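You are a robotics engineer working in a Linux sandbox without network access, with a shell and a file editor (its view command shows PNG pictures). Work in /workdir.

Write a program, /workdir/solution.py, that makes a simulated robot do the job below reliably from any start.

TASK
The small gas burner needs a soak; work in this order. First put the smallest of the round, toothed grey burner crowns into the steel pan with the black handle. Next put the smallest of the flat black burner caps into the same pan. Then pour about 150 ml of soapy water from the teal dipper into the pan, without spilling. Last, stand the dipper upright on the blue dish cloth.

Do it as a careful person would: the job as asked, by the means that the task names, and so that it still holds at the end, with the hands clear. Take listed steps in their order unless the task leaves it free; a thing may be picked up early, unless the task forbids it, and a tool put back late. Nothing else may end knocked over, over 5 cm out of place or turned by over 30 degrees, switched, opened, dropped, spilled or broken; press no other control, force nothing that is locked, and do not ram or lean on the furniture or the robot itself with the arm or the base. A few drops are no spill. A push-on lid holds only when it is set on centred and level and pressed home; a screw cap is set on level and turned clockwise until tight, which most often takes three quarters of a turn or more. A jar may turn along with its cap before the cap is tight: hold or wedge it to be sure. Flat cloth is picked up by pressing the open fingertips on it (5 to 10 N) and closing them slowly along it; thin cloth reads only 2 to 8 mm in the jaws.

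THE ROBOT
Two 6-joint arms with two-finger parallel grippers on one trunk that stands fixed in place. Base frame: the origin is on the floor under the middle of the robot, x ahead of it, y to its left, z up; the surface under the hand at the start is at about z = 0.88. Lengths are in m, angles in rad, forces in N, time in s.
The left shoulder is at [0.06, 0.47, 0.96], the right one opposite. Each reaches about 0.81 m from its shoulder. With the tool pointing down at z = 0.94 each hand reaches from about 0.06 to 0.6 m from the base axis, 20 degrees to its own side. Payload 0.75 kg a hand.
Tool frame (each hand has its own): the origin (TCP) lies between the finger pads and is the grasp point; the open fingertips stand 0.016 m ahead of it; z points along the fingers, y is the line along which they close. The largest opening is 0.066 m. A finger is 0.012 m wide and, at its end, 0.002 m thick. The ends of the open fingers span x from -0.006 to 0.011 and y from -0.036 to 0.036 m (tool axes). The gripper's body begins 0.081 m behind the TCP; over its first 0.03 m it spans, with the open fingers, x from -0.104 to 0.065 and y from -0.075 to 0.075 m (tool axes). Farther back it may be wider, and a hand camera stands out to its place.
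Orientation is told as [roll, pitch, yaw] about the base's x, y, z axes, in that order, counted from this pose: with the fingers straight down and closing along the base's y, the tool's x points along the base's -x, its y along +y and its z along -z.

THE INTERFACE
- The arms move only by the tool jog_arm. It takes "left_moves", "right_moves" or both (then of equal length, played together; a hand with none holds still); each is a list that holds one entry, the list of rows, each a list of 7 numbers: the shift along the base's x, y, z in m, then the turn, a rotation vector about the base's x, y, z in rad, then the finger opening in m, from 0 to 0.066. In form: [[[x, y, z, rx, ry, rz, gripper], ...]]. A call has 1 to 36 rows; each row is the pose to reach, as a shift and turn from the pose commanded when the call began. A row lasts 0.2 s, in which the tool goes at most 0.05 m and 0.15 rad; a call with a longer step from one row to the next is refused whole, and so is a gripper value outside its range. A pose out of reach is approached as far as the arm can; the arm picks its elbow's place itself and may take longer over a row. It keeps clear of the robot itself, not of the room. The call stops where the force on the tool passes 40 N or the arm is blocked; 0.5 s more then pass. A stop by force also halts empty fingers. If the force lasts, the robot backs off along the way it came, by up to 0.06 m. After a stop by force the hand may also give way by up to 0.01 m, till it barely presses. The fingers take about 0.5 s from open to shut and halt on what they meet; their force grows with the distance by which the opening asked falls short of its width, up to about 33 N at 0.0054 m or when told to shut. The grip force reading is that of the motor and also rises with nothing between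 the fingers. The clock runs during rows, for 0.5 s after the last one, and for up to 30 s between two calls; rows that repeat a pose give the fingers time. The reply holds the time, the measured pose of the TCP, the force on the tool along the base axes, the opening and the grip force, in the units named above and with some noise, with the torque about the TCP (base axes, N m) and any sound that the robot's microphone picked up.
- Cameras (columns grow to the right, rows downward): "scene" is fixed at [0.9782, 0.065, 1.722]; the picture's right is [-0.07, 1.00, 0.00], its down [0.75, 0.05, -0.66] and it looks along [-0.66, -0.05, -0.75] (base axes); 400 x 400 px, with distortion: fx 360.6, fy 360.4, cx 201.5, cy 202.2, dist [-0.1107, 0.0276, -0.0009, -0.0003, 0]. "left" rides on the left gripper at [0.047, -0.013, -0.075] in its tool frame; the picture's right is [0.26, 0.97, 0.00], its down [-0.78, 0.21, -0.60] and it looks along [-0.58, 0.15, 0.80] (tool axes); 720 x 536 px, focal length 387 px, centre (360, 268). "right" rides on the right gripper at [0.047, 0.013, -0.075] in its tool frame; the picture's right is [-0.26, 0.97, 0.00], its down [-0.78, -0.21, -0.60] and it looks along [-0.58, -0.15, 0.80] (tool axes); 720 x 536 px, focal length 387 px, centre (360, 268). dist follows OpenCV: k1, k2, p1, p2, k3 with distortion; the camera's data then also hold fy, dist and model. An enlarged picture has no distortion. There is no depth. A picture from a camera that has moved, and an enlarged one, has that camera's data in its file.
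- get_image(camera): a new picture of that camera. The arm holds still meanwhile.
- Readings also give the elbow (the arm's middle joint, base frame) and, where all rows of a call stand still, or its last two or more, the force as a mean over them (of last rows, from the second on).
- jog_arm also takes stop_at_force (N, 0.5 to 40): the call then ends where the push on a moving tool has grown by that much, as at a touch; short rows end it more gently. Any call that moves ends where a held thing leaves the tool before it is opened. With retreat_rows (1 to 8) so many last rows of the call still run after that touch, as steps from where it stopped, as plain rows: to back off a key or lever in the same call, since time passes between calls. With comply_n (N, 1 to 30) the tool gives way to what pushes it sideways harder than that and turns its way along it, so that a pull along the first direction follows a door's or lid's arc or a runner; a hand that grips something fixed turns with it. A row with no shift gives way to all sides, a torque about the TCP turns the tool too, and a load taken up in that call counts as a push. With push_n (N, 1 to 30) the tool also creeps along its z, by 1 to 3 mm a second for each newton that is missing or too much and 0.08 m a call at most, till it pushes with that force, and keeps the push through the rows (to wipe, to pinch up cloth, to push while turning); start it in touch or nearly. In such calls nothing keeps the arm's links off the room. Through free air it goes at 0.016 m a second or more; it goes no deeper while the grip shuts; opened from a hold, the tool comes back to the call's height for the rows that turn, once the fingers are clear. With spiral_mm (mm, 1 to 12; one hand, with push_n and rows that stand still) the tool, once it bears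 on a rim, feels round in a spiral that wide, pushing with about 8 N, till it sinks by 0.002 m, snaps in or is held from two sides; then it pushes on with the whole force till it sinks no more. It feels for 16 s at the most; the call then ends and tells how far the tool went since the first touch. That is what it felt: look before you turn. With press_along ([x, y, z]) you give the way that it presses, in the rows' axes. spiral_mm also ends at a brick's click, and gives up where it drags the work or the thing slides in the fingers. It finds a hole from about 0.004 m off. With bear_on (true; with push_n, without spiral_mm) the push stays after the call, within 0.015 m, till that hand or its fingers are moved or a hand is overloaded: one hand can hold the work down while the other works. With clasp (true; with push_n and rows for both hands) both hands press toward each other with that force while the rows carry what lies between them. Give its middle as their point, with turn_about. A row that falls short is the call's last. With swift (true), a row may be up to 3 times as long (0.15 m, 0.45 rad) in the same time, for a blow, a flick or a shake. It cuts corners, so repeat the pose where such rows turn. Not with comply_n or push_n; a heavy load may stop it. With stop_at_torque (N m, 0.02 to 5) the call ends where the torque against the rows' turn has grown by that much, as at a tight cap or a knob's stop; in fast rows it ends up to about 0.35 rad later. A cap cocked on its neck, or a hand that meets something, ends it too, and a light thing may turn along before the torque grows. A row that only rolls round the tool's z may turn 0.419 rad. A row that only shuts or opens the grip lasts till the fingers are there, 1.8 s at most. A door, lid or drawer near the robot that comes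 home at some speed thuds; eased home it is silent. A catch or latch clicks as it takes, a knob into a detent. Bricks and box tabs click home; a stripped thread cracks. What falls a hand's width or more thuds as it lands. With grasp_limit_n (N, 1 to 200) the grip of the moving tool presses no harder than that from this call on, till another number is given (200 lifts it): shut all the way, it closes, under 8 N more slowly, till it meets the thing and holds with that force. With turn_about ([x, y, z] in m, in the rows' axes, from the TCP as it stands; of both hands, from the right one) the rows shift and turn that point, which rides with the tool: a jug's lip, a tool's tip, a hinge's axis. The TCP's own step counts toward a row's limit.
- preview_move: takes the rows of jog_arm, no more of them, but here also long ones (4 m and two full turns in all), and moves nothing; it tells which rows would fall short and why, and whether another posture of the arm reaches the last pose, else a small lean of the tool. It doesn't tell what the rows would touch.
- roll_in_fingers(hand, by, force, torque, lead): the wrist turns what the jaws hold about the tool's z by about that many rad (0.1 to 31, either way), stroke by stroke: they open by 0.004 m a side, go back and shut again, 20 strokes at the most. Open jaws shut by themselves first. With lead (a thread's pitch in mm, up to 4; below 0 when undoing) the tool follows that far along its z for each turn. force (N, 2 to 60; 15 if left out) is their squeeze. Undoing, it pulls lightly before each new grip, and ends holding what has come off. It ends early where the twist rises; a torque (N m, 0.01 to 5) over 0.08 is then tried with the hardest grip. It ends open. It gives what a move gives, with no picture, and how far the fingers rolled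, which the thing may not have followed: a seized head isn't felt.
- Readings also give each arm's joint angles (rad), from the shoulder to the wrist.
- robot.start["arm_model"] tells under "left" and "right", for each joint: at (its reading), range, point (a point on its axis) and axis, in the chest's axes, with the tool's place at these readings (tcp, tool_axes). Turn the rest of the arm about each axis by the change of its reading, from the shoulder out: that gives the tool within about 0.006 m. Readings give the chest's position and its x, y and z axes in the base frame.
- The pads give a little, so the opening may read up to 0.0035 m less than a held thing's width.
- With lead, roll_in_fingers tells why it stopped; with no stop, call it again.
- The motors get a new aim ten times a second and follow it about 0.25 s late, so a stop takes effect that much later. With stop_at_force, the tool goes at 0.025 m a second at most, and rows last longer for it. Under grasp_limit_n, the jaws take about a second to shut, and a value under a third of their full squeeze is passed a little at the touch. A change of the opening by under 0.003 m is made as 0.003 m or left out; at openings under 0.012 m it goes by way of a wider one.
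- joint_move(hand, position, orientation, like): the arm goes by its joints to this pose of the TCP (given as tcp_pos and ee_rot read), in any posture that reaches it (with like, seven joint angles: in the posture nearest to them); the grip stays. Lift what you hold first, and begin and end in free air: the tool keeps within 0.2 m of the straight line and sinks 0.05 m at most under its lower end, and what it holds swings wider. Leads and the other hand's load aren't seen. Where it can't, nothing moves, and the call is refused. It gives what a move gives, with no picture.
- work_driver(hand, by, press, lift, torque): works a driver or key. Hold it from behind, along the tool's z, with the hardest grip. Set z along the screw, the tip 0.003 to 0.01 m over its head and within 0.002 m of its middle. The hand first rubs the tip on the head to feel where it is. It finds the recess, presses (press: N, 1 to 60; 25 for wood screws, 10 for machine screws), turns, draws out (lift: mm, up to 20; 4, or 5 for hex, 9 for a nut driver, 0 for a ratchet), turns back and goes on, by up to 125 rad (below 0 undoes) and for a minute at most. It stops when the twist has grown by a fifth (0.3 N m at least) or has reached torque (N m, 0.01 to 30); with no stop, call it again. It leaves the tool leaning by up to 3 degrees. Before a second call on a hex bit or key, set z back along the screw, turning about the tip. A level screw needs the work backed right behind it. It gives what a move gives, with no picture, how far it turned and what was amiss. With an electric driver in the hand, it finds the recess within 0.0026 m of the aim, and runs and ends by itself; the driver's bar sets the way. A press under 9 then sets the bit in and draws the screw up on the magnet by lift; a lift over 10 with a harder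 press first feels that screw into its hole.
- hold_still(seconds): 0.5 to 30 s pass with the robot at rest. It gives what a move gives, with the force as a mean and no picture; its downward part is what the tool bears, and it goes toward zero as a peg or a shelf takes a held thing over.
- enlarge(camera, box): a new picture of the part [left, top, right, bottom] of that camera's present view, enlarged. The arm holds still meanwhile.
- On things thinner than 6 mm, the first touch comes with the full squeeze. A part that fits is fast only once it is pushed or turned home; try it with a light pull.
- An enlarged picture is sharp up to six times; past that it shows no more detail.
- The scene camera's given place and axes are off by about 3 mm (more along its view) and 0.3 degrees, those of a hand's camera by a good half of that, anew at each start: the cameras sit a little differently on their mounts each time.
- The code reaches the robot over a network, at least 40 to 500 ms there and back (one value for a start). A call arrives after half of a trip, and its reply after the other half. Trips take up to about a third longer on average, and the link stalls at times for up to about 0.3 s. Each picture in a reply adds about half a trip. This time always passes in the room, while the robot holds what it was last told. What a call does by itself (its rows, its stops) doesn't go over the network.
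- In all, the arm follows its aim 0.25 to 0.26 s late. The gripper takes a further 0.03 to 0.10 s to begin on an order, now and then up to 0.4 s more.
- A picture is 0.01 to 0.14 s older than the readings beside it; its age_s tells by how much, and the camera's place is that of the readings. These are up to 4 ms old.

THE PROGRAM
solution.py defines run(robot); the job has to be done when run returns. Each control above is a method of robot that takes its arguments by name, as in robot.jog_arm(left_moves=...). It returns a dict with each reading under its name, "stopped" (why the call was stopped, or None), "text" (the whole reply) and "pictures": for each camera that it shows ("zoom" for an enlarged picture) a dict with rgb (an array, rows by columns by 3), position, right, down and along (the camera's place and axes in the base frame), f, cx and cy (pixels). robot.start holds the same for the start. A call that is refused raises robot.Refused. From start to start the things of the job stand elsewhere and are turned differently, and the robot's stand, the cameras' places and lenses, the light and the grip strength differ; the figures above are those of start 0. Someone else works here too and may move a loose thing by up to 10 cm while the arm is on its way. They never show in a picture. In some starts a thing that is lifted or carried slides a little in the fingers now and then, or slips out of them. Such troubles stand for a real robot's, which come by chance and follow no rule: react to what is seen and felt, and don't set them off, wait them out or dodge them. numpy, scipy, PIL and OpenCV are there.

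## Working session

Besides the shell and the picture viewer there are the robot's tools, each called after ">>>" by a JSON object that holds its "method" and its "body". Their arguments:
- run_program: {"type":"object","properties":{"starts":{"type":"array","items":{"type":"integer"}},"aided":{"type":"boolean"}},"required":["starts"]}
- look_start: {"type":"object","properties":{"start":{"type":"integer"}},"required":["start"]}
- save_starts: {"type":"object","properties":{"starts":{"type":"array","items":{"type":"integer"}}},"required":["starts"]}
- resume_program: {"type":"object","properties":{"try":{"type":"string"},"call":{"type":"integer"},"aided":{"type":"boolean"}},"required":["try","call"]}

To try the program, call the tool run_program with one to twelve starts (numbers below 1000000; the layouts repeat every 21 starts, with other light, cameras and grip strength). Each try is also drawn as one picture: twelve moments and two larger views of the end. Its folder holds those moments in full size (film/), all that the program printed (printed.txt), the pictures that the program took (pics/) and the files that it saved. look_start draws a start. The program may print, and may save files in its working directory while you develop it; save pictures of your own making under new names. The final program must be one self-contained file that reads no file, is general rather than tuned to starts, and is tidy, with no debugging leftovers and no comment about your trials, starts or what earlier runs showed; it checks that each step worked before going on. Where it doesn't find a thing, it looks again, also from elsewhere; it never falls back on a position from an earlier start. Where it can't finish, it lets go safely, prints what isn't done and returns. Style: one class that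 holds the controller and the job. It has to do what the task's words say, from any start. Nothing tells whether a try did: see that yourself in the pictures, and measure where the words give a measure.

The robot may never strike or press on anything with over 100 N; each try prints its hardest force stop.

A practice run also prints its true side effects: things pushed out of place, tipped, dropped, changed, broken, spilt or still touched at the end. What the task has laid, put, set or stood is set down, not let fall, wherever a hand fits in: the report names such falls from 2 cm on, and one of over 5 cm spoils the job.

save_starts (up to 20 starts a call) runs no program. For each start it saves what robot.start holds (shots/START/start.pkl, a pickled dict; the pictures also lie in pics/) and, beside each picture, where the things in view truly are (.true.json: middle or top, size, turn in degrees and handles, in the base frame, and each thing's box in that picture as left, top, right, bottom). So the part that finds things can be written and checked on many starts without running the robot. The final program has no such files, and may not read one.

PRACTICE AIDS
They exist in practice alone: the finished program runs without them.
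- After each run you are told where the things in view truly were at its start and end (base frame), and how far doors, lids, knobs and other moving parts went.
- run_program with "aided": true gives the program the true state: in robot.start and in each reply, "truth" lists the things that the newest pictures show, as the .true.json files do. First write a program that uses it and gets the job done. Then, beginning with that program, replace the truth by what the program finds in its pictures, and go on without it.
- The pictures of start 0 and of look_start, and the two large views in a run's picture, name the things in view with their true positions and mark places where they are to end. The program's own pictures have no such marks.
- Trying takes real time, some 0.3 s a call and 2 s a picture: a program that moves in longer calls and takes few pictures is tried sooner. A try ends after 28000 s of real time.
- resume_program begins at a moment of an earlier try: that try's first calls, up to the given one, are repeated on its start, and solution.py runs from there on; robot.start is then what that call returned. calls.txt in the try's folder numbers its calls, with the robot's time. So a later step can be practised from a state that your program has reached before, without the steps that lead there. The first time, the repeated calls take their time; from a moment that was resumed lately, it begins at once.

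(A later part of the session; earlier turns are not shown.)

```bash
cd /workdir; sed -n 800,1200p dev/main.py; cat dev/harness.py
```

```text
        pinch = self.plan_pinch(kind)

        def aim(place, back=0.0):
            return pose(origin(place) + UP * back) @ pinch

        self.close_in(arm, kind, aim, (0.11, 0.06, kind.top + 0.012 - kind.tips))
        place = self.places[kind.name]
        self.move(arm, aim(place, kind.top + 0.008 - kind.tips), 0.3, 0.0012)
        with suppress(RuntimeError):
            self.move(arm, aim(place), 0.3)
            if self.tool(arm)[2, 3] - aim(place)[2, 3] > 0.002 - min(kind.tips, 0):
                self.move(arm, aim(place), 0.3)
        self.grasp(arm, kind, standing(origin(self.tool(arm) @ inv(pinch))))
        self.move(arm, pose(UP * SKIM_HEIGHT) @ self.tool(arm), 0.6)

    def load(self):
        """Points of the right hand's fingers and of the part in them, in the tool's frame."""
        kind = self.right.holding
        part = rings((kind.radius, kind.rim), (0.01, 0), count=24)
        return np.vstack([fingers(self.right.gap + LETTING_GO), apply(self.hold, part)])

    def room_for_load(self, frames):
        """How far the right hand and its part stay from the things, whether they are outside the pan or in it."""
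        points = apply(frames, self.load())
        return np.minimum(np.maximum(self.clearance(points), self.clearance(points, in_pan=True)),
                          self.clearance(apply(frames, PALM)))

    def low_way(self, goal):
        """Joint angles that turn the hand and take it to the goal, with its part no higher than the things
        in the way demand, for a part that slips should not fall far. Also returns how many of them stay low."""
        arm, end = self.right, solve(self.right, goal)[0]
        if np.isnan(end).any():
            raise RuntimeError('the right arm does not reach there')
        stops = [arm.angles, np.r_[arm.angles[:5], end[5]], end]
        frames = true_tool(arm, np.vstack([np.linspace(a, b, 25) for a, b in zip(stops, stops[1:])]))
        frames[:, 2, 3] += TABLE - apply(frames, self.load())[..., 2].min(1)
        heights = np.arange(SKIM_HEIGHT, 0.14, 0.005)[:, None]
        tight = self.room_for_load(pose(heights * UP)[:, None] @ frames) < 0.02
        heights = maximum_filter1d(np.maximum(tight * (heights + 0.005), SKIM_HEIGHT).max(0), 5)
        path = np.vstack([solve(arm, pose(heights[:, None] * UP) @ frames), end])
        reached = margin(arm, path) > -0.02
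        return continuous(arm.angles[5], path[reached]), np.argmax(np.r_[heights, 1][reached] > SKIM_HEIGHT + 0.012)

    def plan_setting(self, kind):
        """The tool's frame for letting a part go low in the pan. The crown goes in the middle and the cap is leant
        on it, so that the water gets under both. The hand leans, so that its widening fingers pass the rim."""
        arm, pan = self.right, origin(self.places['pan']) * [1, 1, 0]
        outward = bearing(arm.points[1], pan)
        spins, leans, _ = block(outward + np.arange(-11, 12) * np.pi / 12, np.arange(10) * 0.075, 0).T
        rotations = turn((spins[:, None] + np.pi) * UP) @ turn(leans[:, None] * [0, 1, 0]) @ TOOL_DOWN
        turned = pose(-rotations @ origin(self.hold) * [1, 1, 0], rotations)
        turned[:, 2, 3] = TABLE + PAN.floor - apply(turned, self.load())[..., 2].min(1)
        offsets, heights, _ = block(np.arange(9) * 0.004, (0.003, 0.008, 0.014, 0.021), 0).T
        spots = offsets[:, None, None] * heading(spins) + heights[:, None, None] * UP
        frames = (pose(pan + spots) @ turned).reshape(-1, 4, 4)
        parts = frames @ self.hold
        stretch = norm(apply(frames @ inv(arm.tool), arm.points[4:5])[:, 0] - arm.points[1], axis=1)
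        score = 3 * np.minimum(self.room_for_load(frames), 0.002) - np.maximum(stretch - EASY_REACH, 0)
        score += 0.03 * parts[:, 2, 2] - parts[:, 2, 3] - 0.1 * stretch
        if 'crown' in self.places:
            score -= 2 * np.abs(norm((origin(parts) - origin(self.places['crown']))[:, :2], axis=1) - LEANING)
        else:
            score -= 0.4 * norm((origin(parts) - pan)[:, :2], axis=1)
        for batch in np.array_split(frames[np.argsort(-score)], 40):
            reach = np.minimum(margin(arm, solve(arm, batch)), margin(arm, solve(arm, self.over_pan(batch))))
            if reach.max() > 0.08:
                return batch[np.argmax(reach > 0.08)]
        raise RuntimeError('the hand cannot get into the pan')

    def over_pan(self, setting):
        return pose(UP * 0.1 + 0.03 * heading(bearing(origin(self.places['pan']), self.right.points[1]))) @ setting

    def set_in_pan(self, kind):
        """Carries the part up to the pan, over its rim and down into it, and lets it go there."""
        arm, setting = self.right, self.plan_setting(kind)
        to_middle = (origin(self.places['pan']) - origin(setting @ self.hold)) * [1, 1, 0]
        path, low = self.low_way(pose(0.7 * to_middle + UP * 0.03) @ setting)
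        self.follow(arm, path[:max(low, 1)], 1.4)
        self.check_place(PAN, 0.006)
        self.follow(arm, path[low:])
        self.move(arm, pose(UP * 0.02) @ setting, 0.5, 0.002)
        self.move(arm, setting, 0.3, 0.003)
        if self.tool(arm)[2, 3] - setting[2, 3] > 0.018:
            raise RuntimeError(f'the {kind.name} does not get down into the pan')
        self.places[kind.name] = standing(origin(self.tool(arm) @ self.hold), height=TABLE + PAN.floor)
        self.grip(arm, arm.gap + LETTING_GO)
        self.move(arm, self.over_pan(setting), 0.4)

    def put_back(self):
        """Sets the part in the right hand down where it was taken from."""
        arm, place = self.right, self.right.taken @ inv(self.hold)
        self.follow(arm, self.low_way(pose(UP * SKIM_HEIGHT) @ place)[0])
        self.move(arm, pose(UP * 0.002) @ place, 0.3)
        self.places[arm.holding.name] = arm.taken
        self.grip(arm, OPEN)

    def lies_in_pan(self, kind):
        """Looks into the pan for the part, from another side if need be."""
        arm, expected = self.right, self.places.pop(kind.name, None)
        self.grip(arm, OPEN)
        for twist in (0.0, 1.2, -1.2):
            if self.peer(arm, origin(self.places['pan']), 0.2, twist, 0.15):
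                self.sight(arm, PAN)
                spread = (0.01, 0.01, 0.008, 0.15, 0.15, 0.05)
                frame = self.spot(self.hand_view(arm), kind, origin(self.places['pan']), 0.045, spread, TABLE + PAN.floor)
                if frame is not None and self.in_pan(origin(frame), kind):
                    self.places[kind.name] = frame if expected is None or apart(expected, frame) > 0.025 else expected
                    return True
        return False

    def put_in_pan(self, kind):
        if self.right.holding is not kind:
            if kind.name not in self.places and self.lies_in_pan(kind):
                return
            self.pick(kind)
        self.set_in_pan(kind)
        if not self.lies_in_pan(kind):
            raise RuntimeError(f'the {kind.name} is not to be seen in the pan')

    # -------------------------------------------------------------- the dipper

    def take_dipper(self):
        """Takes the dipper by its handle and lifts it just off the table."""
        arm = self.left

        def aim(place, back):
            return self.before(arm, place @ HANDLE_GRIP, back)

        self.park(self.right)
        self.grip(arm, OPEN)
        self.find(PAN)
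        self.find(DIPPER)
        if len(arm.sights) < 3:
            self.learn_arm(arm, DIPPER, 0.17)
        self.close_in(arm, DIPPER, aim, (0.13, 0.085))
        place = self.places['dipper']
        for back in (0.045, 0.0):
            self.move(arm, aim(place, back), 0.4, 0.002)
            self.check_place(DIPPER, 0.012)
        self.grasp(arm, DIPPER, self.places['dipper'])
        self.watch_dipper()
        inward = heading(bearing(origin(self.tool(arm)), arm.points[1]))
        lifted = pose(UP * 0.028 + np.arange(4)[:, None] * 0.015 * inward) @ self.tool(arm)
        self.move(arm, lifted[np.argmax(np.minimum(margin(arm, solve(arm, lifted)), 0.08))], 0.15, 0.006)
        self.hold = self.hold @ pose(GRIPPED, turn([0, -0.06, 0])) @ pose(-GRIPPED)
        self.watch_dipper()

    def dipper(self):
        return self.tool(self.left) @ self.hold

    def watch_dipper(self):
        """Sees how the dipper hangs in the hand. Returns the picture, or None if it does not show that."""
        expected = self.dipper()
        view = self.zoom(apply(expected, np.array([[0.02, 0, 0.055]]))[0], 0.115)
        frame, share = fit(view, DIPPER, expected, (0.004, 0.004, 0.004, 0.06, 0.06, 0.04), 0.008, GRIPPED)
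        if share < DIPPER.share:
            return None
        self.hold = inv(self.tool(self.left)) @ frame
        return view

    def room_for(self, frames):
        """The left arm's joint angles with the dipper at the frames, and how far it then stays from the pan."""
        arm, shape = self.left, frames.shape[:-2]
        angles = solve(arm, frames @ inv(self.hold)).reshape(*shape, 6)
        body = apply(frames, np.vstack([DIPPER_BODY, apply(inv(self.hold), np.vstack([fingers(0.02), PALM])[::3])]))
        return angles, self.clearance(body, ignore=['crown', 'cap'])

    def bring(self, frames, speed):
        arm = self.left
        self.follow(arm, continuous(arm.angles[5], solve(arm, frames @ inv(self.hold))), speed)

    def steady(self, frame, within=0.003):
        """Brings the dipper itself to a frame near by, however it now hangs in the hand."""
        self.watch_dipper()
        self.move(self.left, frame @ inv(self.hold), 0.3, within)

    def carry(self, goal):
        """Takes the level dipper over the pan's height to the goal, by a way that the wrist can follow."""
        arm, now = self.left, self.dipper()
        start, share = np.r_[origin(now), yaw_of(now)], np.linspace(0, 1, 10)[1:, None]
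        ways, detours = [], []
        for laps in (0, -np.sign(wrap(yaw_of(goal) - start[3]))):
            end = np.r_[origin(goal), start[3] + wrap(yaw_of(goal) - start[3]) + 2 * np.pi * laps]
            above = np.r_[end[:2], max(end[2], CARRY_HEIGHT), end[3]]
            for x, y, part in block((-0.1, -0.05, 0), (-0.06, 0, 0.06), (0, 0.15, 0.3)):
                stops = [start, np.r_[start[:2] + (x, y), max(start[2], CARRY_HEIGHT), start[3] + part * (end[3] - start[3])],
                         above, end]
                ways.append(np.vstack([a + share * (b - a) for a, b in zip(stops, stops[1:])]))
                detours.append(2 * np.hypot(x, y) + (0.1 + part) * abs(end[3] - start[3]) / 4)
        ways = np.array(ways)
        frames = pose(ways[..., :3], turn(ways[..., 3].reshape(-1, 1) * UP).reshape(*ways.shape[:2], 3, 3))
        angles, room = self.room_for(frames)
        reach = margin(arm, continuous(arm.angles[5], angles))
        score = 10 * np.minimum(reach, 0.12) + 60 * np.minimum(room, 0.025) + np.minimum(np.nan_to_num(angles[..., 2]), 1)
        best = np.argmax(score.min(1) + score.mean(1) - detours)
        if reach[best].min() < -0.02 or room[best].min() < 0:
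            raise RuntimeError('there is no way to carry the dipper')
        self.bring(frames[best], 0.6)

    def pouring(self, azimuth, tilts):
        """The dipper's frames with its foot just over the pan, tilted to its spout."""
        tilts = np.atleast_1d(tilts)
        heights = np.interp(tilts, (0, DRY_TILT), (CARRY_HEIGHT, TABLE + PAN.top + 0.012))
        feet = origin(self.places['pan']) * [1, 1, 0] - FOOT_BEHIND * heading(azimuth) + heights[:, None] * UP
        return pose(feet, turn(UP * (azimuth + np.pi / 2)) @ turn(tilts[:, None] * [1, 0, 0])) @ pose(-DIPPER_FOOT)

    def plan_pour(self):
        """The direction to pour in: free of the pan's handle, easy on the arm and open to the scene camera."""
        azimuths = np.radians(np.arange(-40, 111, 10))
        angles, room = self.room_for(np.array([self.pouring(azimuth, np.arange(7) * 0.11) for azimuth in azimuths]))
        camera = bearing(origin(self.places['pan']), origin(self.scene.frame))
        score = 10 * np.minimum(margin(self.left, angles), 0.2) + 200 * np.minimum(room, 0.008)
        score = (score + 3 * np.minimum(np.nan_to_num(angles[..., 2]), 1.35)).min(1)
        score += 1.5 * np.minimum(np.abs(wrap(azimuths + np.pi / 2 - camera)), 1.0) - 0.1 * np.abs(azimuths - 0.4)
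        return azimuths[np.argmax(score)]

    def hover(self, azimuth):
        """Holds the dipper level over the pan, and sees that the pan is still there."""
        level = self.pouring(azimuth, 0)[0]
        if apart(self.dipper(), level) > 0.02:
            self.carry(level)
        self.steady(level)
        self.check_place(PAN, 0.006)

    def gauge(self):
        """Millilitres in the level dipper, read from the water's edge on its far wall."""
        for _ in range(3):
            self.wait(2.0)
            view = self.watch_dipper()
            if view is not None:
                line = water_line(view, self.dipper())
                if np.isfinite(line).sum() >= 12:
                    return water_below(0, UP * np.nanpercentile(line, 30))
        raise RuntimeError('the water in the dipper is not to be seen')

    def tilt_for(self, kept):
        """The tilt at which so many millilitres stay in the dipper."""
        tilts = np.linspace(1.3, 0.05, 126)
        return np.interp(kept - self.held_back, [water_below(tilt, DIPPER_LIP) for tilt in tilts], tilts)

    def tip(self, azimuth, dry, tilt):
        """Tips the dipper to the tilt, slowly from where it is still `dry`, lets it run off and rights it."""
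        self.bring(self.pouring(azimuth, np.linspace(0, dry, 8)), 0.5)
        self.steady(self.pouring(azimuth, dry)[0])
        self.check_place(PAN, 0.006)
        self.bring(self.pouring(azimuth, np.linspace(dry, tilt, 8)), 0.1)
        self.wait(6.0)
        self.watch_dipper()
        self.tipped = np.arcsin(self.dipper()[2, 1])
        self.bring(self.pouring(azimuth, np.linspace(tilt, dry, 8)), 0.5)
        self.wait(2.0)
        self.bring(self.pouring(azimuth, np.linspace(dry, 0, 8)), 0.5)

    def pour(self):
        """Pours a little less than is wanted, measures what has left the dipper and makes up the rest."""
        if not self.left.holding:
            self.take_dipper()
        else:
            self.find(PAN)
        azimuth = self.plan_pour()
        for _ in range(TRIES):
            self.hover(azimuth)
            water = self.gauge()
            self.full = self.full or water
            self.poured = self.full - water
            if self.poured > WANTED_ML - 14:
                return
            if self.tipped:
                self.held_back = np.clip(water - water_below(self.tipped, DIPPER_LIP), HELD_BACK - 50, HELD_BACK + 50)
            tilt = self.tilt_for(self.full - WANTED_ML + (0 if self.tipped else 2))
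            self.tip(azimuth, max(self.tilt_for(water) - 0.08, DRY_TILT), tilt)
        raise RuntimeError('the water does not run as it should')

    def plan_standing(self, place):
        """The dipper's frame at the place, turned so that the arm reaches it well and clear of the pan."""
        yaws = np.radians(np.arange(60, 241, 10))
        frames = pose(place, turn(yaws[:, None] * UP))[:, None] @ pose(np.array([0, 0.05, 0.12])[:, None] * UP)
        angles, room = self.room_for(frames)
        score = 2 * np.minimum(margin(self.left, angles), 0.6).min(1) + 60 * np.minimum(room, 0.03).min(1)
        return frames[np.argmax(score - 0.3 * np.abs(yaws - 2.6)), 0]

    def set_down(self, goal):
        """Lowers the dipper from just over the goal till it stands, and lets it go."""
        arm = self.left
        for height in (0.02, 0.006):
            self.steady(pose(UP * height) @ goal, 0.004)
        for _ in range(2):
            self.watch_dipper()
            with suppress(RuntimeError):
                self.move(arm, pose(-UP * 0.001) @ goal @ inv(self.hold), 0.12)
            self.watch_dipper()
            if self.dipper()[2, 3] < TABLE + 0.005:
                break
        self.places['dipper'] = standing(origin(self.dipper()), yaw_of(self.dipper()))
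        self.grip(arm, OPEN)
        self.withdraw(arm)

    def stand_dipper(self):
        if not self.left.holding:
            self.take_dipper()
        goal = self.plan_standing(self.find_cloth())
        self.carry(pose(UP * 0.05) @ goal)
        cloth = self.see_cloth()
        if cloth is None or norm(cloth - origin(goal)) > 0.025:
            raise RuntimeError('the cloth is not where it was')
        self.set_down(goal)
        self.park(self.left)
        self.find(DIPPER)
        if norm(self.find_cloth() - origin(self.places['dipper'])) > 0.04:
            raise RuntimeError('the dipper does not stand on the cloth')

    # -------------------------------------------------------------- the job

    def survey(self):
        """Finds the things of the job and learns how the right arm's readings err."""
        self.find(DIPPER)
        self.range_scene()
        for kind in (DIPPER, PAN, CAP, CROWN):
            self.find(kind)
        self.learn_arm(self.right, CAP, 0.15)
        if self.peer(self.right, origin(self.places['pan']), 0.2, 0.0, 0.15):
            self.sight(self.right, PAN)

    def draw_back(self):
        """Frees the right hand and takes both hands out of the way."""
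        if self.right.holding:
            self.put_back()
        for arm in (self.right, self.left):
            self.withdraw(arm)
            self.park(arm)

    def persist(self, step):
        """Does a step. Where it goes wrong, the hands draw back and it begins anew from what is then seen."""
        for tries_left in reversed(range(TRIES)):
            try:
                return step()
            except (RuntimeError, self.robot.Refused) as trouble:
                if not tries_left:
                    raise
                print(f'Trying again: {trouble}.')
            with suppress(RuntimeError, self.robot.Refused):
                self.draw_back()

    def let_go(self):
        """Puts what the hands hold back where it was taken from, and takes them clear."""
        if self.left.holding:
            self.carry(pose(UP * 0.04) @ self.left.taken)
            self.set_down(self.left.taken)
        self.draw_back()

    def run(self):
        steps = [('find the things', self.survey),
                 ('put the crown into the pan', lambda: self.put_in_pan(CROWN)),
                 ('put the cap into the pan', lambda: self.put_in_pan(CAP)),
                 ('pour the water', self.pour),
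                 ('stand the dipper on the cloth', self.stand_dipper)]
        try:
            while steps:
                self.persist(steps[0][1])
                del steps[0]
            print(f'Done; about {self.poured:.0f} ml were poured.')
        except (RuntimeError, self.robot.Refused) as trouble:
            with suppress(RuntimeError, self.robot.Refused):
                self.persist(self.let_go)
            print(f'Gave up, as {trouble}; {self.poured:.0f} ml were poured. Not done: {", ".join(name for name, _ in steps)}.')


def run(robot):
    Soak(robot).run()


# ======== debug harness (practice only) ========
import pickle, time, traceback, functools
np.set_printoptions(precision=4, suppress=True, linewidth=200)
LOG=[]; TRUTH={}; OUT=[]
def say(*a): OUT.append(' '.join(str(x) for x in a))
def true_place(name):
    key={'pan':'milk pan','dipper':'water dipper','cap':'small burner cap','crown':'small burner crown','cloth':'dish cloth'}[name]
    t=TRUTH.get(key)
    if t is None: return np.full(3,np.nan)
    if name in('pan','dipper'):
        p=np.array(t['handles'][0])-{'pan':.16,'dipper':.135}[name]*heading(np.radians(t['yaw'])); p[2]=t['foot_top_z'][0]; return p
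    return np.r_[t['centre'][:2],t.get('foot_top_z',[.88])[0]]
class Spy:
    def __init__(s,r):
        s.r=r; s.start=r.start; s.Refused=r.Refused; s.t=0; s.add('start',{},r.start)
    def add(s,n,k,o):
        for t in o.get('truth',[]): TRUTH[t['name']]=t
        s.t=o.get('time_s',s.t)
        o=dict(o); o['pictures']={c:{**p,'rgb':None,'jpg':cv2.imencode('.png' if c=='zoom' else '.jpg',p['rgb'],[cv2.IMWRITE_JPEG_QUALITY,95])[1]} for c,p in o.get('pictures',{}).items()}
        LOG.append((n,k,o))
        x=[l for l in o.get('text','').split('\n') if not l.startswith(('left_','right_','time','chest','taken')) and 'joints allow' not in l and 'times;' not in l and l]
        if n!='start' and (x or o.get('stopped')): say('   >>',len(LOG)-1,o.get('stopped'),x)
    def __getattr__(s,n):
        def f(**k):
            o=getattr(s.r,n)(**k); s.add(n,k,o); return o
        return f
def brief(x):
    if isinstance(x,Record): return getattr(x,'name','view')
    if isinstance(x,np.ndarray) and x.shape==(4,4): return f'<{origin(x)} y{np.degrees(yaw_of(x)):.0f} l{np.degrees(lean_of(x)):.1f}>'
    if isinstance(x,np.ndarray): return str(x) if x.size<8 else '[..]'
    if isinstance(x,float): return f'{x:.4g}'
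    if callable(x) or isinstance(x,(list,tuple)): return '.'
    return str(x)
DEPTH=[0]; STATE=[]
def trace(name,extra=None):
    if not hasattr(Soak,name): return
    f=getattr(Soak,name)
    @functools.wraps(f)
    def g(s,*a,**k):
        DEPTH[0]+=1; n0=len(LOG); c=time.process_time()
        try: r=f(s,*a,**k)
        except RuntimeError as e:
            say(' '*(DEPTH[0]-1)+f'[{n0}-{len(LOG)-1} t{s.robot.t:.0f}] {name}({", ".join(map(brief,a))}) !! {e}'); raise
        finally: DEPTH[0]-=1
        say(' '*DEPTH[0]+f'[{n0}-{len(LOG)-1} t{s.robot.t:.0f} c{time.process_time()-c:.1f}] {name}({", ".join(map(brief,a))}) -> {brief(r)}',extra(s,r,*a) if extra else '')
        return r
    setattr(Soak,name,g)
def err(s,kind):
    return f'err {((origin(s.places[kind.name])-true_place(kind.name))*1000).round(1)} yaw {np.degrees(yaw_of(s.places[kind.name])):.1f}' if kind.name in s.places else ''
def moved(s,r,arm,frame,*a):
    t=s.tool(arm); return f'miss {((origin(t)-origin(frame))*1000).round(1)} {np.degrees(turn_vector(t[:3,:3]@frame[:3,:3].T)).round(1)} F {LOG[-1][2].get(arm.name+"_force")} m {margin(arm,arm.angles):.2f}'
trace('move',moved); trace('travel',moved)
trace('grip',lambda s,r,arm,*a:f'gap {arm.gap} F {LOG[-1][2].get(arm.name+"_force")} z {s.tool(arm)[2,3]:.4f}')
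trace('look_for',lambda s,r,k,*a:err(s,k))
trace('sight',lambda s,r,arm,k,*a:err(s,k)+f' dq {np.degrees(arm.offsets).round(1)} T {(arm.shift*1000).round(1)} m {(arm.mount_shift*1000).round(1)}')
trace('lies_in_pan',lambda s,r,k:err(s,k)+f' true rel {((true_place(k.name)-true_place("pan"))*1000).round(1)} tilt {TRUTH.get("small burner "+k.name,{}).get("tilt")} pan {true_place("pan")}')
def held(s,*a):
    t=TRUTH.get('water dipper',{}); d=s.dipper(); H=apply(d,np.array([[.135,0,.082]]))[0]
    if 'handles' not in t: return f'D {brief(d)} gap {s.left.gap}'
    return f"D {brief(d)} tiltxy {np.degrees(np.arcsin(d[2,:2])).round(1)} true tilt {t.get('tilt')} yaw {t.get('yaw')} foot {t.get('foot_top_z')} low {apply(d,DIPPER_BODY)[:,2].min():.4f} dH {((H-t['handles'][0])*1000).round(1)} gap {s.left.gap}"
for n in ['watch_dipper','carry','bring']: trace(n,held)
for n in ['plan_pinch','plan_setting','pick','set_in_pan','take_dipper','pour','stand_dipper','set_down','plan_pour','plan_standing','find','survey','put_in_pan','hover']: trace(n)
trace('see_cloth',lambda s,r:f'true {true_place("cloth")}')
trace('tip',lambda s,*a:f'tipped {np.degrees(s.tipped):.2f}')
trace('gauge',lambda s,r:f'poured {(s.full or r)-r:.0f} held_back {r-water_below(s.tipped,DIPPER_LIP):.0f}')
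trace('range_scene',lambda s,r:f'{s.scene_shift}')
JOGS=[]
_jog=Soak.jog
def jog(s,arm,path):
    b=(arm.angles.copy(),arm.asked.copy(),arm.slack.copy()); r=_jog(s,arm,path)
    JOGS.append((len(LOG)-1,arm.name,getattr(arm.holding,'name',None),*b,np.array(path),arm.angles.copy(),arm.asked.copy(),arm.slack.copy())); return r
Soak.jog=jog
_fit=fit
def fit(view,kind,frame,*a):
    r=_fit(view,kind,frame,*a)
    say(' '*DEPTH[0]+f' . fit {kind.name} pic {len(LOG)-1} {brief(r[0])} share {r[1]:.2f}')
    STATE.append((len(LOG)-1,kind.name,view.frame.copy(),frame,r[0],r[1]))
    return r
def run(robot):
    spy=Spy(robot); s=None
    try:
        s=Soak(spy); (experiment if 'experiment' in globals() else Soak.run)(s)
    except Exception: say(traceback.format_exc()); print(traceback.format_exc()[-300:])
    finally:
        if s is not None and 'pan' in s.places and 'experiment' not in globals(): s.zoom(origin(s.places['pan'])+UP*.03,.09); STATE.append((len(LOG)-1,'end',s.scene_shift,s.places))
        open('trace.txt','w').write('\n'.join(OUT)+'\n')
        pickle.dump(LOG,open('log.pkl','wb')); pickle.dump(STATE,open('fits.pkl','wb')); pickle.dump(JOGS,open('jogs.pkl','wb'))
trace('check_place'); trace('put_back'); trace('draw_back')
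trace('low_way',lambda s,r,*a:f'low {r[1]} of {len(r[0])}')
def followed(s,r,arm,path,*a):
    t=s.tool(arm); e=true_tool(arm,path[-1])[0]
    return f'at {origin(t)} miss {((origin(t)-origin(e))*1000).round(1)} q3 {arm.angles[2]:.2f} gap {arm.gap}'

_follow=Soak.follow
def follow(s,arm,path,*a):
    n0=len(LOG); r=_follow(s,arm,path,*a)
    if arm is s.right and arm.holding: say(' '*DEPTH[0]+f'[{n0}-{len(LOG)-1} t{s.robot.t:.0f}] follow',followed(s,r,arm,path))
    return r
Soak.follow=follow
```

```bash
cd /workdir; ls runs | tail -20; cat dev/show.py; cat dev/off.py; cat dev/ed.py; cat dev/tr.sh; dev/tr.sh runs/024_start55 'dipper|carry|bring|gauge' 230 | tail -50
```

```text
021_start50
021_start52
021_start55
022_start40
022_start48
022_start51
022_start52
022_start55
022_start57
023_start42
023_start44
023_start49
023_start57
024_start40
024_start48
024_start51
024_start52
024_start55
024_start57
025_start40
# show.py run pic... : pictures with the fits drawn in
from off import *
import sys
r=sys.argv[1]; L=pickle.load(open(f'/workdir/runs/{r}/log.pkl','rb')); F=pickle.load(open(f'/workdir/runs/{r}/fits.pkl','rb'))
ims=[]
for n in map(int,sys.argv[2:]):
    p=unpack(list(L[n][2]['pictures'].values())[0]); v=view_of(p); im=p['rgb'].copy(); row=1; label(im,n)
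    for f in F:
        if f[0]==n and f[1]!='end':
            v.frame=f[2]; dots(im,outline(v,f[4],KINDS[f[1]].parts)[1],[(255,0,0),(0,255,0),(255,255,0),(255,0,255)][(row-1)%4]); label(im,f'{f[1]} {f[5]:.2f}',row); row+=1
    ims.append(im)
tile(ims,min(3,len(ims)),w=600)
from dbg import *
import main as M
from main import *
class Fake:
    Refused=KeyError
    def __init__(s,st): s.start=st
    def joint_move(s,**k): raise KeyError
def soak(k):
    st,T=shot(k); s=Soak(Fake(st))
    for n in ('pan','dipper'): s.places[n]=standing(*T[n])
    return s,T
def edit(*pairs,path='/workdir/dev/main.py'):
    s=open(path).read()
    for a,b in pairs:
        assert s.count(a)==1,(s.count(a),a)
        s=s.replace(a,b)
    open(path,'w').write(s)
def swap(start,end,new,path='/workdir/dev/main.py'):
    s=open(path).read(); assert s.count(start)==1,(s.count(start),start)
    a=s.index(start); b=s.index(end,a+1)
    open(path,'w').write(s[:a]+new+s[b:])
#!/bin/bash
# tr.sh run-dir [pattern]
grep -v -e ' fit ' -e 'stops so far: [0-9]*, the hardest at [0-9]* N.\]$' $1/trace.txt | sed 's/  */ /g' | grep -E "${2:-.}" | cut -c1-${3:-200}
 [142-142 t301 c0.1] watch_dipper() -> None D <[ 0.37 -0.1064 1.0004] y120 l0.4> tiltxy [-0.4 0.1] true tilt 14 yaw 125.0 foot [0.937, 1.103] low 1.0000 dH [-4. 7.4 12.6] gap 0.024
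 [144-144 t304 c0.1] watch_dipper() -> None D <[ 0.3698 -0.106 0.9994] y120 l0.3> tiltxy [-0.2 0.1] true tilt 14 yaw 125.0 foot [0.937, 1.102] low 0.9991 dH [-5.2 6.6 11.8] gap 0.024
 [139-144 t304] gauge() !! the water in the dipper is not to be seen
[133-144 t304] pour() !! the water in the dipper is not to be seen
 [145-145 t312 c0.0] bring([..], 0.6) -> None D <[0.4003 0.2254 0.9964] y138 l0.6> tiltxy [ 0.6 -0.1] true tilt 15 yaw 143.0 foot [0.929, 1.1] low 0.9958 dH [-0.5 8. 13.8] gap 0.024
 [145-145 t312 c0.2] carry(<[0.4 0.22 1. ] y138 l0.0>) -> None D <[0.4003 0.2254 0.9964] y138 l0.6> tiltxy [ 0.6 -0.1] true tilt 15 yaw 143.0 foot [0.929, 1.1] low 0.9958 dH [-0.5 8. 13.8] gap 0.024
 [147-147 t320 c0.0] bring([..], 0.6) -> None D <[ 0.3687 -0.1052 1.0004] y120 l0.2> tiltxy [-0.1 0.2] true tilt 14 yaw 126.0 foot [0.936, 1.104] low 1.0002 dH [-5.2 6.7 11.2] gap 0.024
 [147-147 t320 c0.2] carry(<[ 0.3706 -0.1036 1. ] y120 l0.0>) -> None D <[ 0.3687 -0.1052 1.0004] y120 l0.2> tiltxy [-0.1 0.2] true tilt 14 yaw 126.0 foot [0.936, 1.104] low 1.0002 dH [-5.2 6.7 11.2] gap 0.024
 [148-148 t320 c0.1] watch_dipper() -> None D <[ 0.3687 -0.1052 1.0004] y120 l0.2> tiltxy [-0.1 0.2] true tilt 14 yaw 126.0 foot [0.936, 1.104] low 1.0002 dH [-5.2 6.7 11.2] gap 0.024
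 [152-152 t325 c0.1] watch_dipper() -> None D <[ 0.3719 -0.104 1.0006] y120 l0.1> tiltxy [-0.1 -0. ] true tilt 14 yaw 125.0 foot [0.937, 1.104] low 1.0006 dH [-4.9 6.9 11.4] gap 0.024
 [154-154 t328 c0.1] watch_dipper() -> None D <[ 0.3728 -0.1039 1.0005] y120 l0.1> tiltxy [-0.1 0.1] true tilt 14 yaw 125.0 foot [0.937, 1.104] low 1.0003 dH [-4.1 7. 11.3] gap 0.024
 [156-156 t331 c0.1] watch_dipper() -> None D <[ 0.3728 -0.1039 1.0005] y120 l0.1> tiltxy [-0.1 0.1] true tilt 14 yaw 125.0 foot [0.936, 1.104] low 1.0003 dH [-5.1 8. 11.3] gap 0.024
 [151-156 t331] gauge() !! the water in the dipper is not to be seen
[146-156 t331] pour() !! the water in the dipper is not to be seen
 [157-157 t339 c0.0] bring([..], 0.6) -> None D <[0.3979 0.2213 0.9982] y137 l0.5> tiltxy [ 0.3 -0.4] true tilt 14 yaw 142.0 foot [0.932, 1.101] low 0.9977 dH [-1. 7.7 12.9] gap 0.024
 [157-157 t339 c0.2] carry(<[0.4 0.22 1. ] y138 l0.0>) -> None D <[0.3979 0.2213 0.9982] y137 l0.5> tiltxy [ 0.3 -0.4] true tilt 14 yaw 142.0 foot [0.932, 1.101] low 0.9977 dH [-1. 7.7 12.9] gap 0.024
 [159-159 t347 c0.0] bring([..], 0.6) -> None D <[ 0.3699 -0.1061 1.0017] y120 l0.6> tiltxy [-0.3 0.5] true tilt 14 yaw 126.0 foot [0.937, 1.105] low 1.0011 dH [-4.6 7.3 11. ] gap 0.024
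 [159-159 t347 c0.2] carry(<[ 0.3706 -0.1035 1. ] y120 l0.0>) -> None D <[ 0.3699 -0.1061 1.0017] y120 l0.6> tiltxy [-0.3 0.5] true tilt 14 yaw 126.0 foot [0.937, 1.105] low 1.0011 dH [-4.6 7.3 11. ] gap 0.024
 [160-160 t347 c0.1] watch_dipper() -> None D <[ 0.3699 -0.1061 1.0017] y120 l0.6> tiltxy [-0.3 0.5] true tilt 14 yaw 126.0 foot [0.937, 1.105] low 1.0011 dH [-4.6 7.3 11. ] gap 0.024
 [164-164 t352 c0.1] watch_dipper() -> None D <[ 0.3696 -0.1022 1.0002] y120 l0.4> tiltxy [ 0. -0.4] true tilt 14 yaw 125.0 foot [0.937, 1.104] low 0.9999 dH [-4.6 6.9 11.3] gap 0.024
 [166-166 t355 c0.1] watch_dipper() -> None D <[ 0.3691 -0.1013 1.0009] y120 l0.4> tiltxy [ 0. -0.4] true tilt 14 yaw 125.0 foot [0.937, 1.104] low 1.0005 dH [-5.1 7.8 12. ] gap 0.024
 [168-168 t358 c0.1] watch_dipper() -> None D <[ 0.3691 -0.1013 1.0009] y120 l0.4> tiltxy [ 0. -0.4] true tilt 14 yaw 125.0 foot [0.938, 1.105] low 1.0005 dH [-5.1 6.8 11. ] gap 0.024
 [163-168 t358] gauge() !! the water in the dipper is not to be seen
[158-168 t358] pour() !! the water in the dipper is not to be seen
 [169-169 t366 c0.0] bring([..], 0.6) -> None D <[0.4022 0.2195 0.9998] y138 l0.2> tiltxy [ 0.2 -0. ] true tilt 14 yaw 143.0 foot [0.935, 1.103] low 0.9996 dH [-1.2 7.5 12.2] gap 0.024
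 [169-169 t366 c0.2] carry(<[0.4 0.22 1. ] y138 l0.0>) -> None D <[0.4022 0.2195 0.9998] y138 l0.2> tiltxy [ 0.2 -0. ] true tilt 14 yaw 143.0 foot [0.935, 1.103] low 0.9996 dH [-1.2 7.5 12.2] gap 0.024
 [171-171 t374 c0.0] bring([..], 0.6) -> None D <[ 0.3695 -0.1029 1.0009] y120 l0.4> tiltxy [-0.3 0.3] true tilt 14 yaw 126.0 foot [0.936, 1.104] low 1.0006 dH [-3.6 8.1 11.3] gap 0.024
 [171-171 t374 c0.2] carry(<[ 0.3702 -0.1031 1. ] y120 l0.0>) -> None D <[ 0.3695 -0.1029 1.0009] y120 l0.4> tiltxy [-0.3 0.3] true tilt 14 yaw 126.0 foot [0.936, 1.104] low 1.0006 dH [-3.6 8.1 11.3] gap 0.024
 [172-172 t374 c0.1] watch_dipper() -> None D <[ 0.3695 -0.1029 1.0009] y120 l0.4> tiltxy [-0.3 0.3] true tilt 14 yaw 126.0 foot [0.936, 1.104] low 1.0006 dH [-3.6 8.1 11.3] gap 0.024
 [176-176 t379 c0.1] watch_dipper() -> None D <[ 0.3686 -0.1058 1.0015] y120 l0.1> tiltxy [-0. 0.1] true tilt 14 yaw 125.0 foot [0.937, 1.105] low 1.0014 dH [-4.4 7.4 11.4] gap 0.024
 [178-178 t382 c0.1] watch_dipper() -> None D <[ 0.3688 -0.1063 1.0011] y120 l0.1> tiltxy [-0. 0.1] true tilt 14 yaw 125.0 foot [0.937, 1.105] low 1.0010 dH [-4.2 7. 11.1] gap 0.024
 [180-180 t385 c0.1] watch_dipper() -> None D <[ 0.3689 -0.1065 1.0016] y120 l0.1> tiltxy [-0.1 0.1] true tilt 14 yaw 125.0 foot [0.937, 1.105] low 1.0015 dH [-5.1 6.8 12.4] gap 0.024
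 [175-180 t385] gauge() !! the water in the dipper is not to be seen
[170-180 t385] pour() !! the water in the dipper is not to be seen
 [181-181 t392 c0.0] bring([..], 0.6) -> None D <[0.3983 0.2215 0.996 ] y137 l0.4> tiltxy [ 0.4 -0.2] true tilt 14 yaw 143.0 foot [0.93, 1.099] low 0.9956 dH [-0.7 7.5 12.9] gap 0.024
 [181-181 t392 c0.2] carry(<[0.4 0.22 1. ] y138 l0.0>) -> None D <[0.3983 0.2215 0.996 ] y137 l0.4> tiltxy [ 0.4 -0.2] true tilt 14 yaw 143.0 foot [0.93, 1.099] low 0.9956 dH [-0.7 7.5 12.9] gap 0.024
 [183-183 t400 c0.0] bring([..], 0.6) -> None D <[ 0.3709 -0.103 1.0035] y120 l0.3> tiltxy [-0.3 0.1] true tilt 14 yaw 126.0 foot [0.938, 1.106] low 1.0032 dH [-4. 7.3 11.8] gap 0.024
 [183-183 t400 c0.2] carry(<[ 0.3701 -0.1029 1. ] y120 l0.0>) -> None D <[ 0.3709 -0.103 1.0035] y120 l0.3> tiltxy [-0.3 0.1] true tilt 14 yaw 126.0 foot [0.938, 1.106] low 1.0032 dH [-4. 7.3 11.8] gap 0.024
 [184-184 t400 c0.1] watch_dipper() -> None D <[ 0.3709 -0.103 1.0035] y120 l0.3> tiltxy [-0.3 0.1] true tilt 14 yaw 126.0 foot [0.938, 1.106] low 1.0032 dH [-4. 7.3 11.8] gap 0.024
 [188-188 t406 c0.1] watch_dipper() -> None D <[ 0.3707 -0.1035 1.0012] y120 l0.2> tiltxy [-0.2 -0.1] true tilt 14 yaw 126.0 foot [0.937, 1.104] low 1.0009 dH [-4.1 7.6 11.7] gap 0.024
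 [190-190 t409 c0.1] watch_dipper() -> None D <[ 0.3707 -0.1035 1.0012] y120 l0.2> tiltxy [-0.2 -0.1] true tilt 14 yaw 126.0 foot [0.937, 1.103] low 1.0009 dH [-4.1 7.6 12.7] gap 0.024
 [192-192 t412 c0.1] watch_dipper() -> None D <[ 0.3708 -0.1034 1.0006] y120 l0.3> tiltxy [-0.2 -0.2] true tilt 14 yaw 126.0 foot [0.937, 1.103] low 1.0003 dH [-4. 7.6 12.1] gap 0.024
 [187-192 t412] gauge() !! the water in the dipper is not to be seen
[182-192 t412] pour() !! the water in the dipper is not to be seen
 [193-194 t427 c0.1] bring([..], 0.6) -> None D <[0.2877 0.189 0.9253] y20 l0.7> tiltxy [-0.3 -0.7] true tilt 11 yaw 26.0 foot [0.869, 1.019] low 0.9246 dH [ 0.4 -0.3 15.7] gap 0.024
[193-194 t427 c0.3] carry(<[0.2858 0.1866 0.9202] y20 l0.0>) -> None D <[0.2877 0.189 0.9253] y20 l0.7> tiltxy [-0.3 -0.7] true tilt 11 yaw 26.0 foot [0.869, 1.019] low 0.9246 dH [ 0.4 -0.3 15.7] gap 0.024
 [195-195 t427 c0.1] watch_dipper() -> None D <[0.2877 0.189 0.9253] y20 l0.7> tiltxy [-0.3 -0.7] true tilt 11 yaw 26.0 foot [0.869, 1.018] low 0.9246 dH [ 0.4 -0.3 16.7] gap 0.024
 [197-197 t429 c0.1] watch_dipper() -> None D <[0.2855 0.1851 0.9039] y20 l0.7> tiltxy [-0.2 -0.6] true tilt 2 yaw 24.0 foot [0.878, 0.976] low 0.9033 dH [-1.5 -0.2 22.3] gap 0.024
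 [201-201 t435 c0.1] watch_dipper() -> None D <[0.281 0.1869 0.8796] y20 l1.1> tiltxy [-0.6 0.9] true tilt 24 yaw 22.0 foot [0.811, 1.02] low 0.8785 dH [-0.7 1.8 39.1] gap 0.023
 [203-203 t438 c0.1] watch_dipper() -> None D <[0.2868 0.1868 0.8807] y20 l0.2> tiltxy [ 0. -0.2] true tilt 23 yaw 22.0 foot [0.816, 1.016] low 0.8805 dH [-0.6 2.5 38.8] gap 0.023
```

```bash
cd /workdir/dev; ./tr.sh ../runs/024_start55 'dipper|carry|bring|gauge' 230 | head -24; cat dbg.py; python show.py 024_start55 123 127 140; cat t32.py
```

```text
 [6-6 t9 c0.1] look_for(dipper, [0.289 0.189 0.962], 0.075) -> True err [-4.9 6.3 -0. ] yaw 21.4
 [3-6 t9 c0.2] find(dipper) -> None 
 [8-8 t9 c0.2] look_for(dipper, [0.2839 0.1867 0.88 ], 0.02) -> True err [-5. 6.4 0. ] yaw 21.3
 [8-8 t9 c0.2] find(dipper) -> None 
 [99-99 t205 c0.2] look_for(dipper, [0.2838 0.1868 0.88 ], 0.02) -> True err [-5.1 6.4 -0. ] yaw 21.3
 [99-99 t205 c0.2] find(dipper) -> None 
 [101-101 t211 c0.2] sight(left, dipper) -> True err [-4.9 6.2 -0. ] yaw 20.2 dq [-0.2 -0.4 -0.1 3.2 -0.7 0.2] T [-0.2 6.9 0.1] m [ 0.1 0.1 -0. ]
 [103-103 t216 c0.3] sight(left, dipper) -> True err [-3.9 5.2 -0.2] yaw 20.3 dq [-0.3 -0.3 -0.1 3.7 -0.8 0.5] T [ 0.2 10.4 0.3] m [-0.2 0.4 -0.2]
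 [106-106 t227 c0.3] sight(left, dipper) -> True err [-3.8 9.1 0.9] yaw 20.2 dq [-0.2 -0.3 -0.1 3.9 -1.1 0.5] T [-0.8 12. -0.5] m [-1. 0.6 -0.1]
 [109-109 t234 c0.2] sight(left, dipper) -> True err [-2.5 7.3 0.5] yaw 20.3 dq [-0.2 -0.1 -0.1 3.7 -1.2 0.8] T [-2.5 11.8 0.1] m [-1.5 0.8 0.2]
 [112-112 t238 c0.2] sight(left, dipper) -> True err [-3. 6.2 0.2] yaw 20.3 dq [-0.2 0. -0.1 3.8 -1.3 0.7] T [-2.9 12.4 0.6] m [-1.8 0.9 0.3]
 [114-114 t241 c0.1] look_for(dipper, [0.2858 0.1866 0.8802], 0.12) -> False err [-3. 6.2 0.2] yaw 20.3
 [114-114 t241 c0.1] check_place(dipper, 0.012) -> None 
 [116-116 t244 c0.1] look_for(dipper, [0.2858 0.1866 0.8802], 0.12) -> False err [-3. 6.2 0.2] yaw 20.3
 [116-116 t244 c0.1] check_place(dipper, 0.012) -> None 
 [118-118 t247 c0.1] watch_dipper() -> None D <[0.2858 0.1866 0.8802] y20 l0.0> tiltxy [-0. 0.] true tilt 0 yaw 22.0 foot [0.88, 0.971] low 0.8802 dH [-0.6 2.4 0.2] gap 0.0185
 [120-120 t251 c0.1] watch_dipper() -> None D <[0.2904 0.1878 0.9013] y20 l3.5> tiltxy [3.5 0.2] true tilt 2 yaw 22.0 foot [0.902, 1.003] low 0.8979 dH [-0.6 1.8 0.5] gap 0.0185
 [96-120 t251 c2.1] take_dipper() -> None 
 [121-122 t264 c0.1] bring([..], 0.6) -> None D <[ 0.3674 -0.1077 1.0025] y120 l0.4> tiltxy [-0.4 0.2] true tilt 14 yaw 125.0 foot [0.939, 1.106] low 1.0021 dH [-5.3 7.3 10.7] gap 0.024
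 [121-122 t264 c0.3] carry(<[ 0.3705 -0.1042 1. ] y120 l0.0>) -> None D <[ 0.3674 -0.1077 1.0025] y120 l0.4> tiltxy [-0.4 0.2] true tilt 14 yaw 125.0 foot [0.939, 1.106] low 1.0021 dH [-5.3 7.3 10.7] gap 0.024
 [123-123 t264 c0.1] watch_dipper() -> None D <[ 0.3674 -0.1077 1.0025] y120 l0.4> tiltxy [-0.4 0.2] true tilt 14 yaw 125.0 foot [0.939, 1.106] low 1.0021 dH [-5.3 7.3 10.7] gap 0.024
 [127-127 t270 c0.1] watch_dipper() -> None D <[ 0.3683 -0.106 0.9979] y120 l0.1> tiltxy [-0.1 -0. ] true tilt 13 yaw 125.0 foot [0.937, 1.099] low 0.9978 dH [-4.4 6.5 12.7] gap 0.024
 [129-129 t272 c0.1] watch_dipper() -> None D <[ 0.3681 -0.1056 0.9969] y120 l0.1> tiltxy [ 0. -0.] true tilt 13 yaw 125.0 foot [0.937, 1.099] low 0.9969 dH [-4.5 6.7 12. ] gap 0.024
 [131-131 t276 c0.1] watch_dipper() -> None D <[ 0.3691 -0.1045 0.9972] y120 l0.1> tiltxy [ 0. -0.] true tilt 13 yaw 125.0 foot [0.937, 1.099] low 0.9972 dH [-3.8 7.7 12.3] gap 0.024
import pickle,glob,json,sys
sys.path.insert(0,'/workdir/dev')
import numpy as np,cv2
np.set_printoptions(precision=4,suppress=True,linewidth=180)
def logs(pat):
    for f in sorted(glob.glob(f'/workdir/runs/{pat}/log.pkl')): yield f.split('/')[-2],pickle.load(open(f,'rb'))
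def tile(ims,cols,out='/tmp/m.png',w=None):
    if w: ims=[cv2.resize(i,(w,i.shape[0]*w//i.shape[1]),interpolation=cv2.INTER_AREA) for i in ims]
    h=max(i.shape[0] for i in ims); w=max(i.shape[1] for i in ims); rows=(len(ims)+cols-1)//cols
    W=np.zeros((h*rows,w*cols,3),np.uint8)
    for k,i in enumerate(ims):
        if i.ndim==2: i=np.dstack([i]*3)
        W[k//cols*h:k//cols*h+i.shape[0],k%cols*w:k%cols*w+i.shape[1]]=i
    cv2.imwrite(out,W[...,::-1])
def dots(im,uv,col,k=1):
    for u in np.reshape(uv,(-1,2)):
        if np.all(np.abs(u)<5000): cv2.circle(im,(int(u[0]*k),int(u[1]*k)),1,col,-1)
def label(im,t,row=0): cv2.putText(im,str(t),(3,14+16*row),0,.5,(255,0,0),1)
def hd(a): return np.array([np.cos(a),np.sin(a),0])
def true_things(truth):
    T={t['name']:t for t in truth}; o={}
    for n,k,d in [('milk pan','pan',.16),('water dipper','dipper',.135)]:
        if n in T:
            t=T[n]; y=np.radians(t['yaw']); P=np.array(t['handles'][0])-d*hd(y); P[2]=.88; o[k]=(P,y)
    for n,k in [('small burner cap','cap'),('small burner crown','crown'),('dish cloth','cloth')]:
        if n in T: P=np.array(T[n]['centre']); P[2]=.88; o[k]=(P,0.)
    return o
def shot(s):
    st=pickle.load(open(f'/workdir/shots/{s}/start.pkl','rb'))
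    return st,true_things(json.load(open(f'/workdir/shots/{s}/pics/000_scene.true.json'))['things'])
def unpack(p):
    if p.get('rgb') is None: p=dict(p,rgb=cv2.imdecode(p['jpg'],1))
    return p
from off import *
import sys,glob,os
np.set_printoptions(precision=1,suppress=True,linewidth=200)
def readpose(o,a): return pose(o[a+'_tcp_pos'],Rotation.from_euler('xyz',o[a+'_ee_rot']).as_matrix()@TOOL_DOWN)
for d in sorted(sum([glob.glob(f'/workdir/runs/{p}*') for p in sys.argv[1:]],[])):
    if not os.path.exists(d+'/log.pkl'): continue
    L=pickle.load(open(d+'/log.pkl','rb')); last=None; out=[]; first=None; cnt=0
    for n,(name,k,o) in enumerate(L):
        t=[x for x in o.get('truth',[]) if 'dipper' in x['name']]
        if name!='jog_arm' or not t or o['left_grip_force']<10 or 'handles' not in t[0]: continue
        F=inv(readpose(o,'left')); h=apply(F,np.array(t[0]['handles']))[0]*1000; cnt+=1
        if first is None: first=h; out.append(f'first {h} gap {o["left_finger_gap"]} grip {o["left_grip_force"]}')
        if last is not None and norm(h-last)>3.5: out.append(f'@{n} d{h-last} gap {o["left_finger_gap"]}')
        last=h
    if cnt: print(d[-11:],' '.join(out),'| total',last-first)
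```

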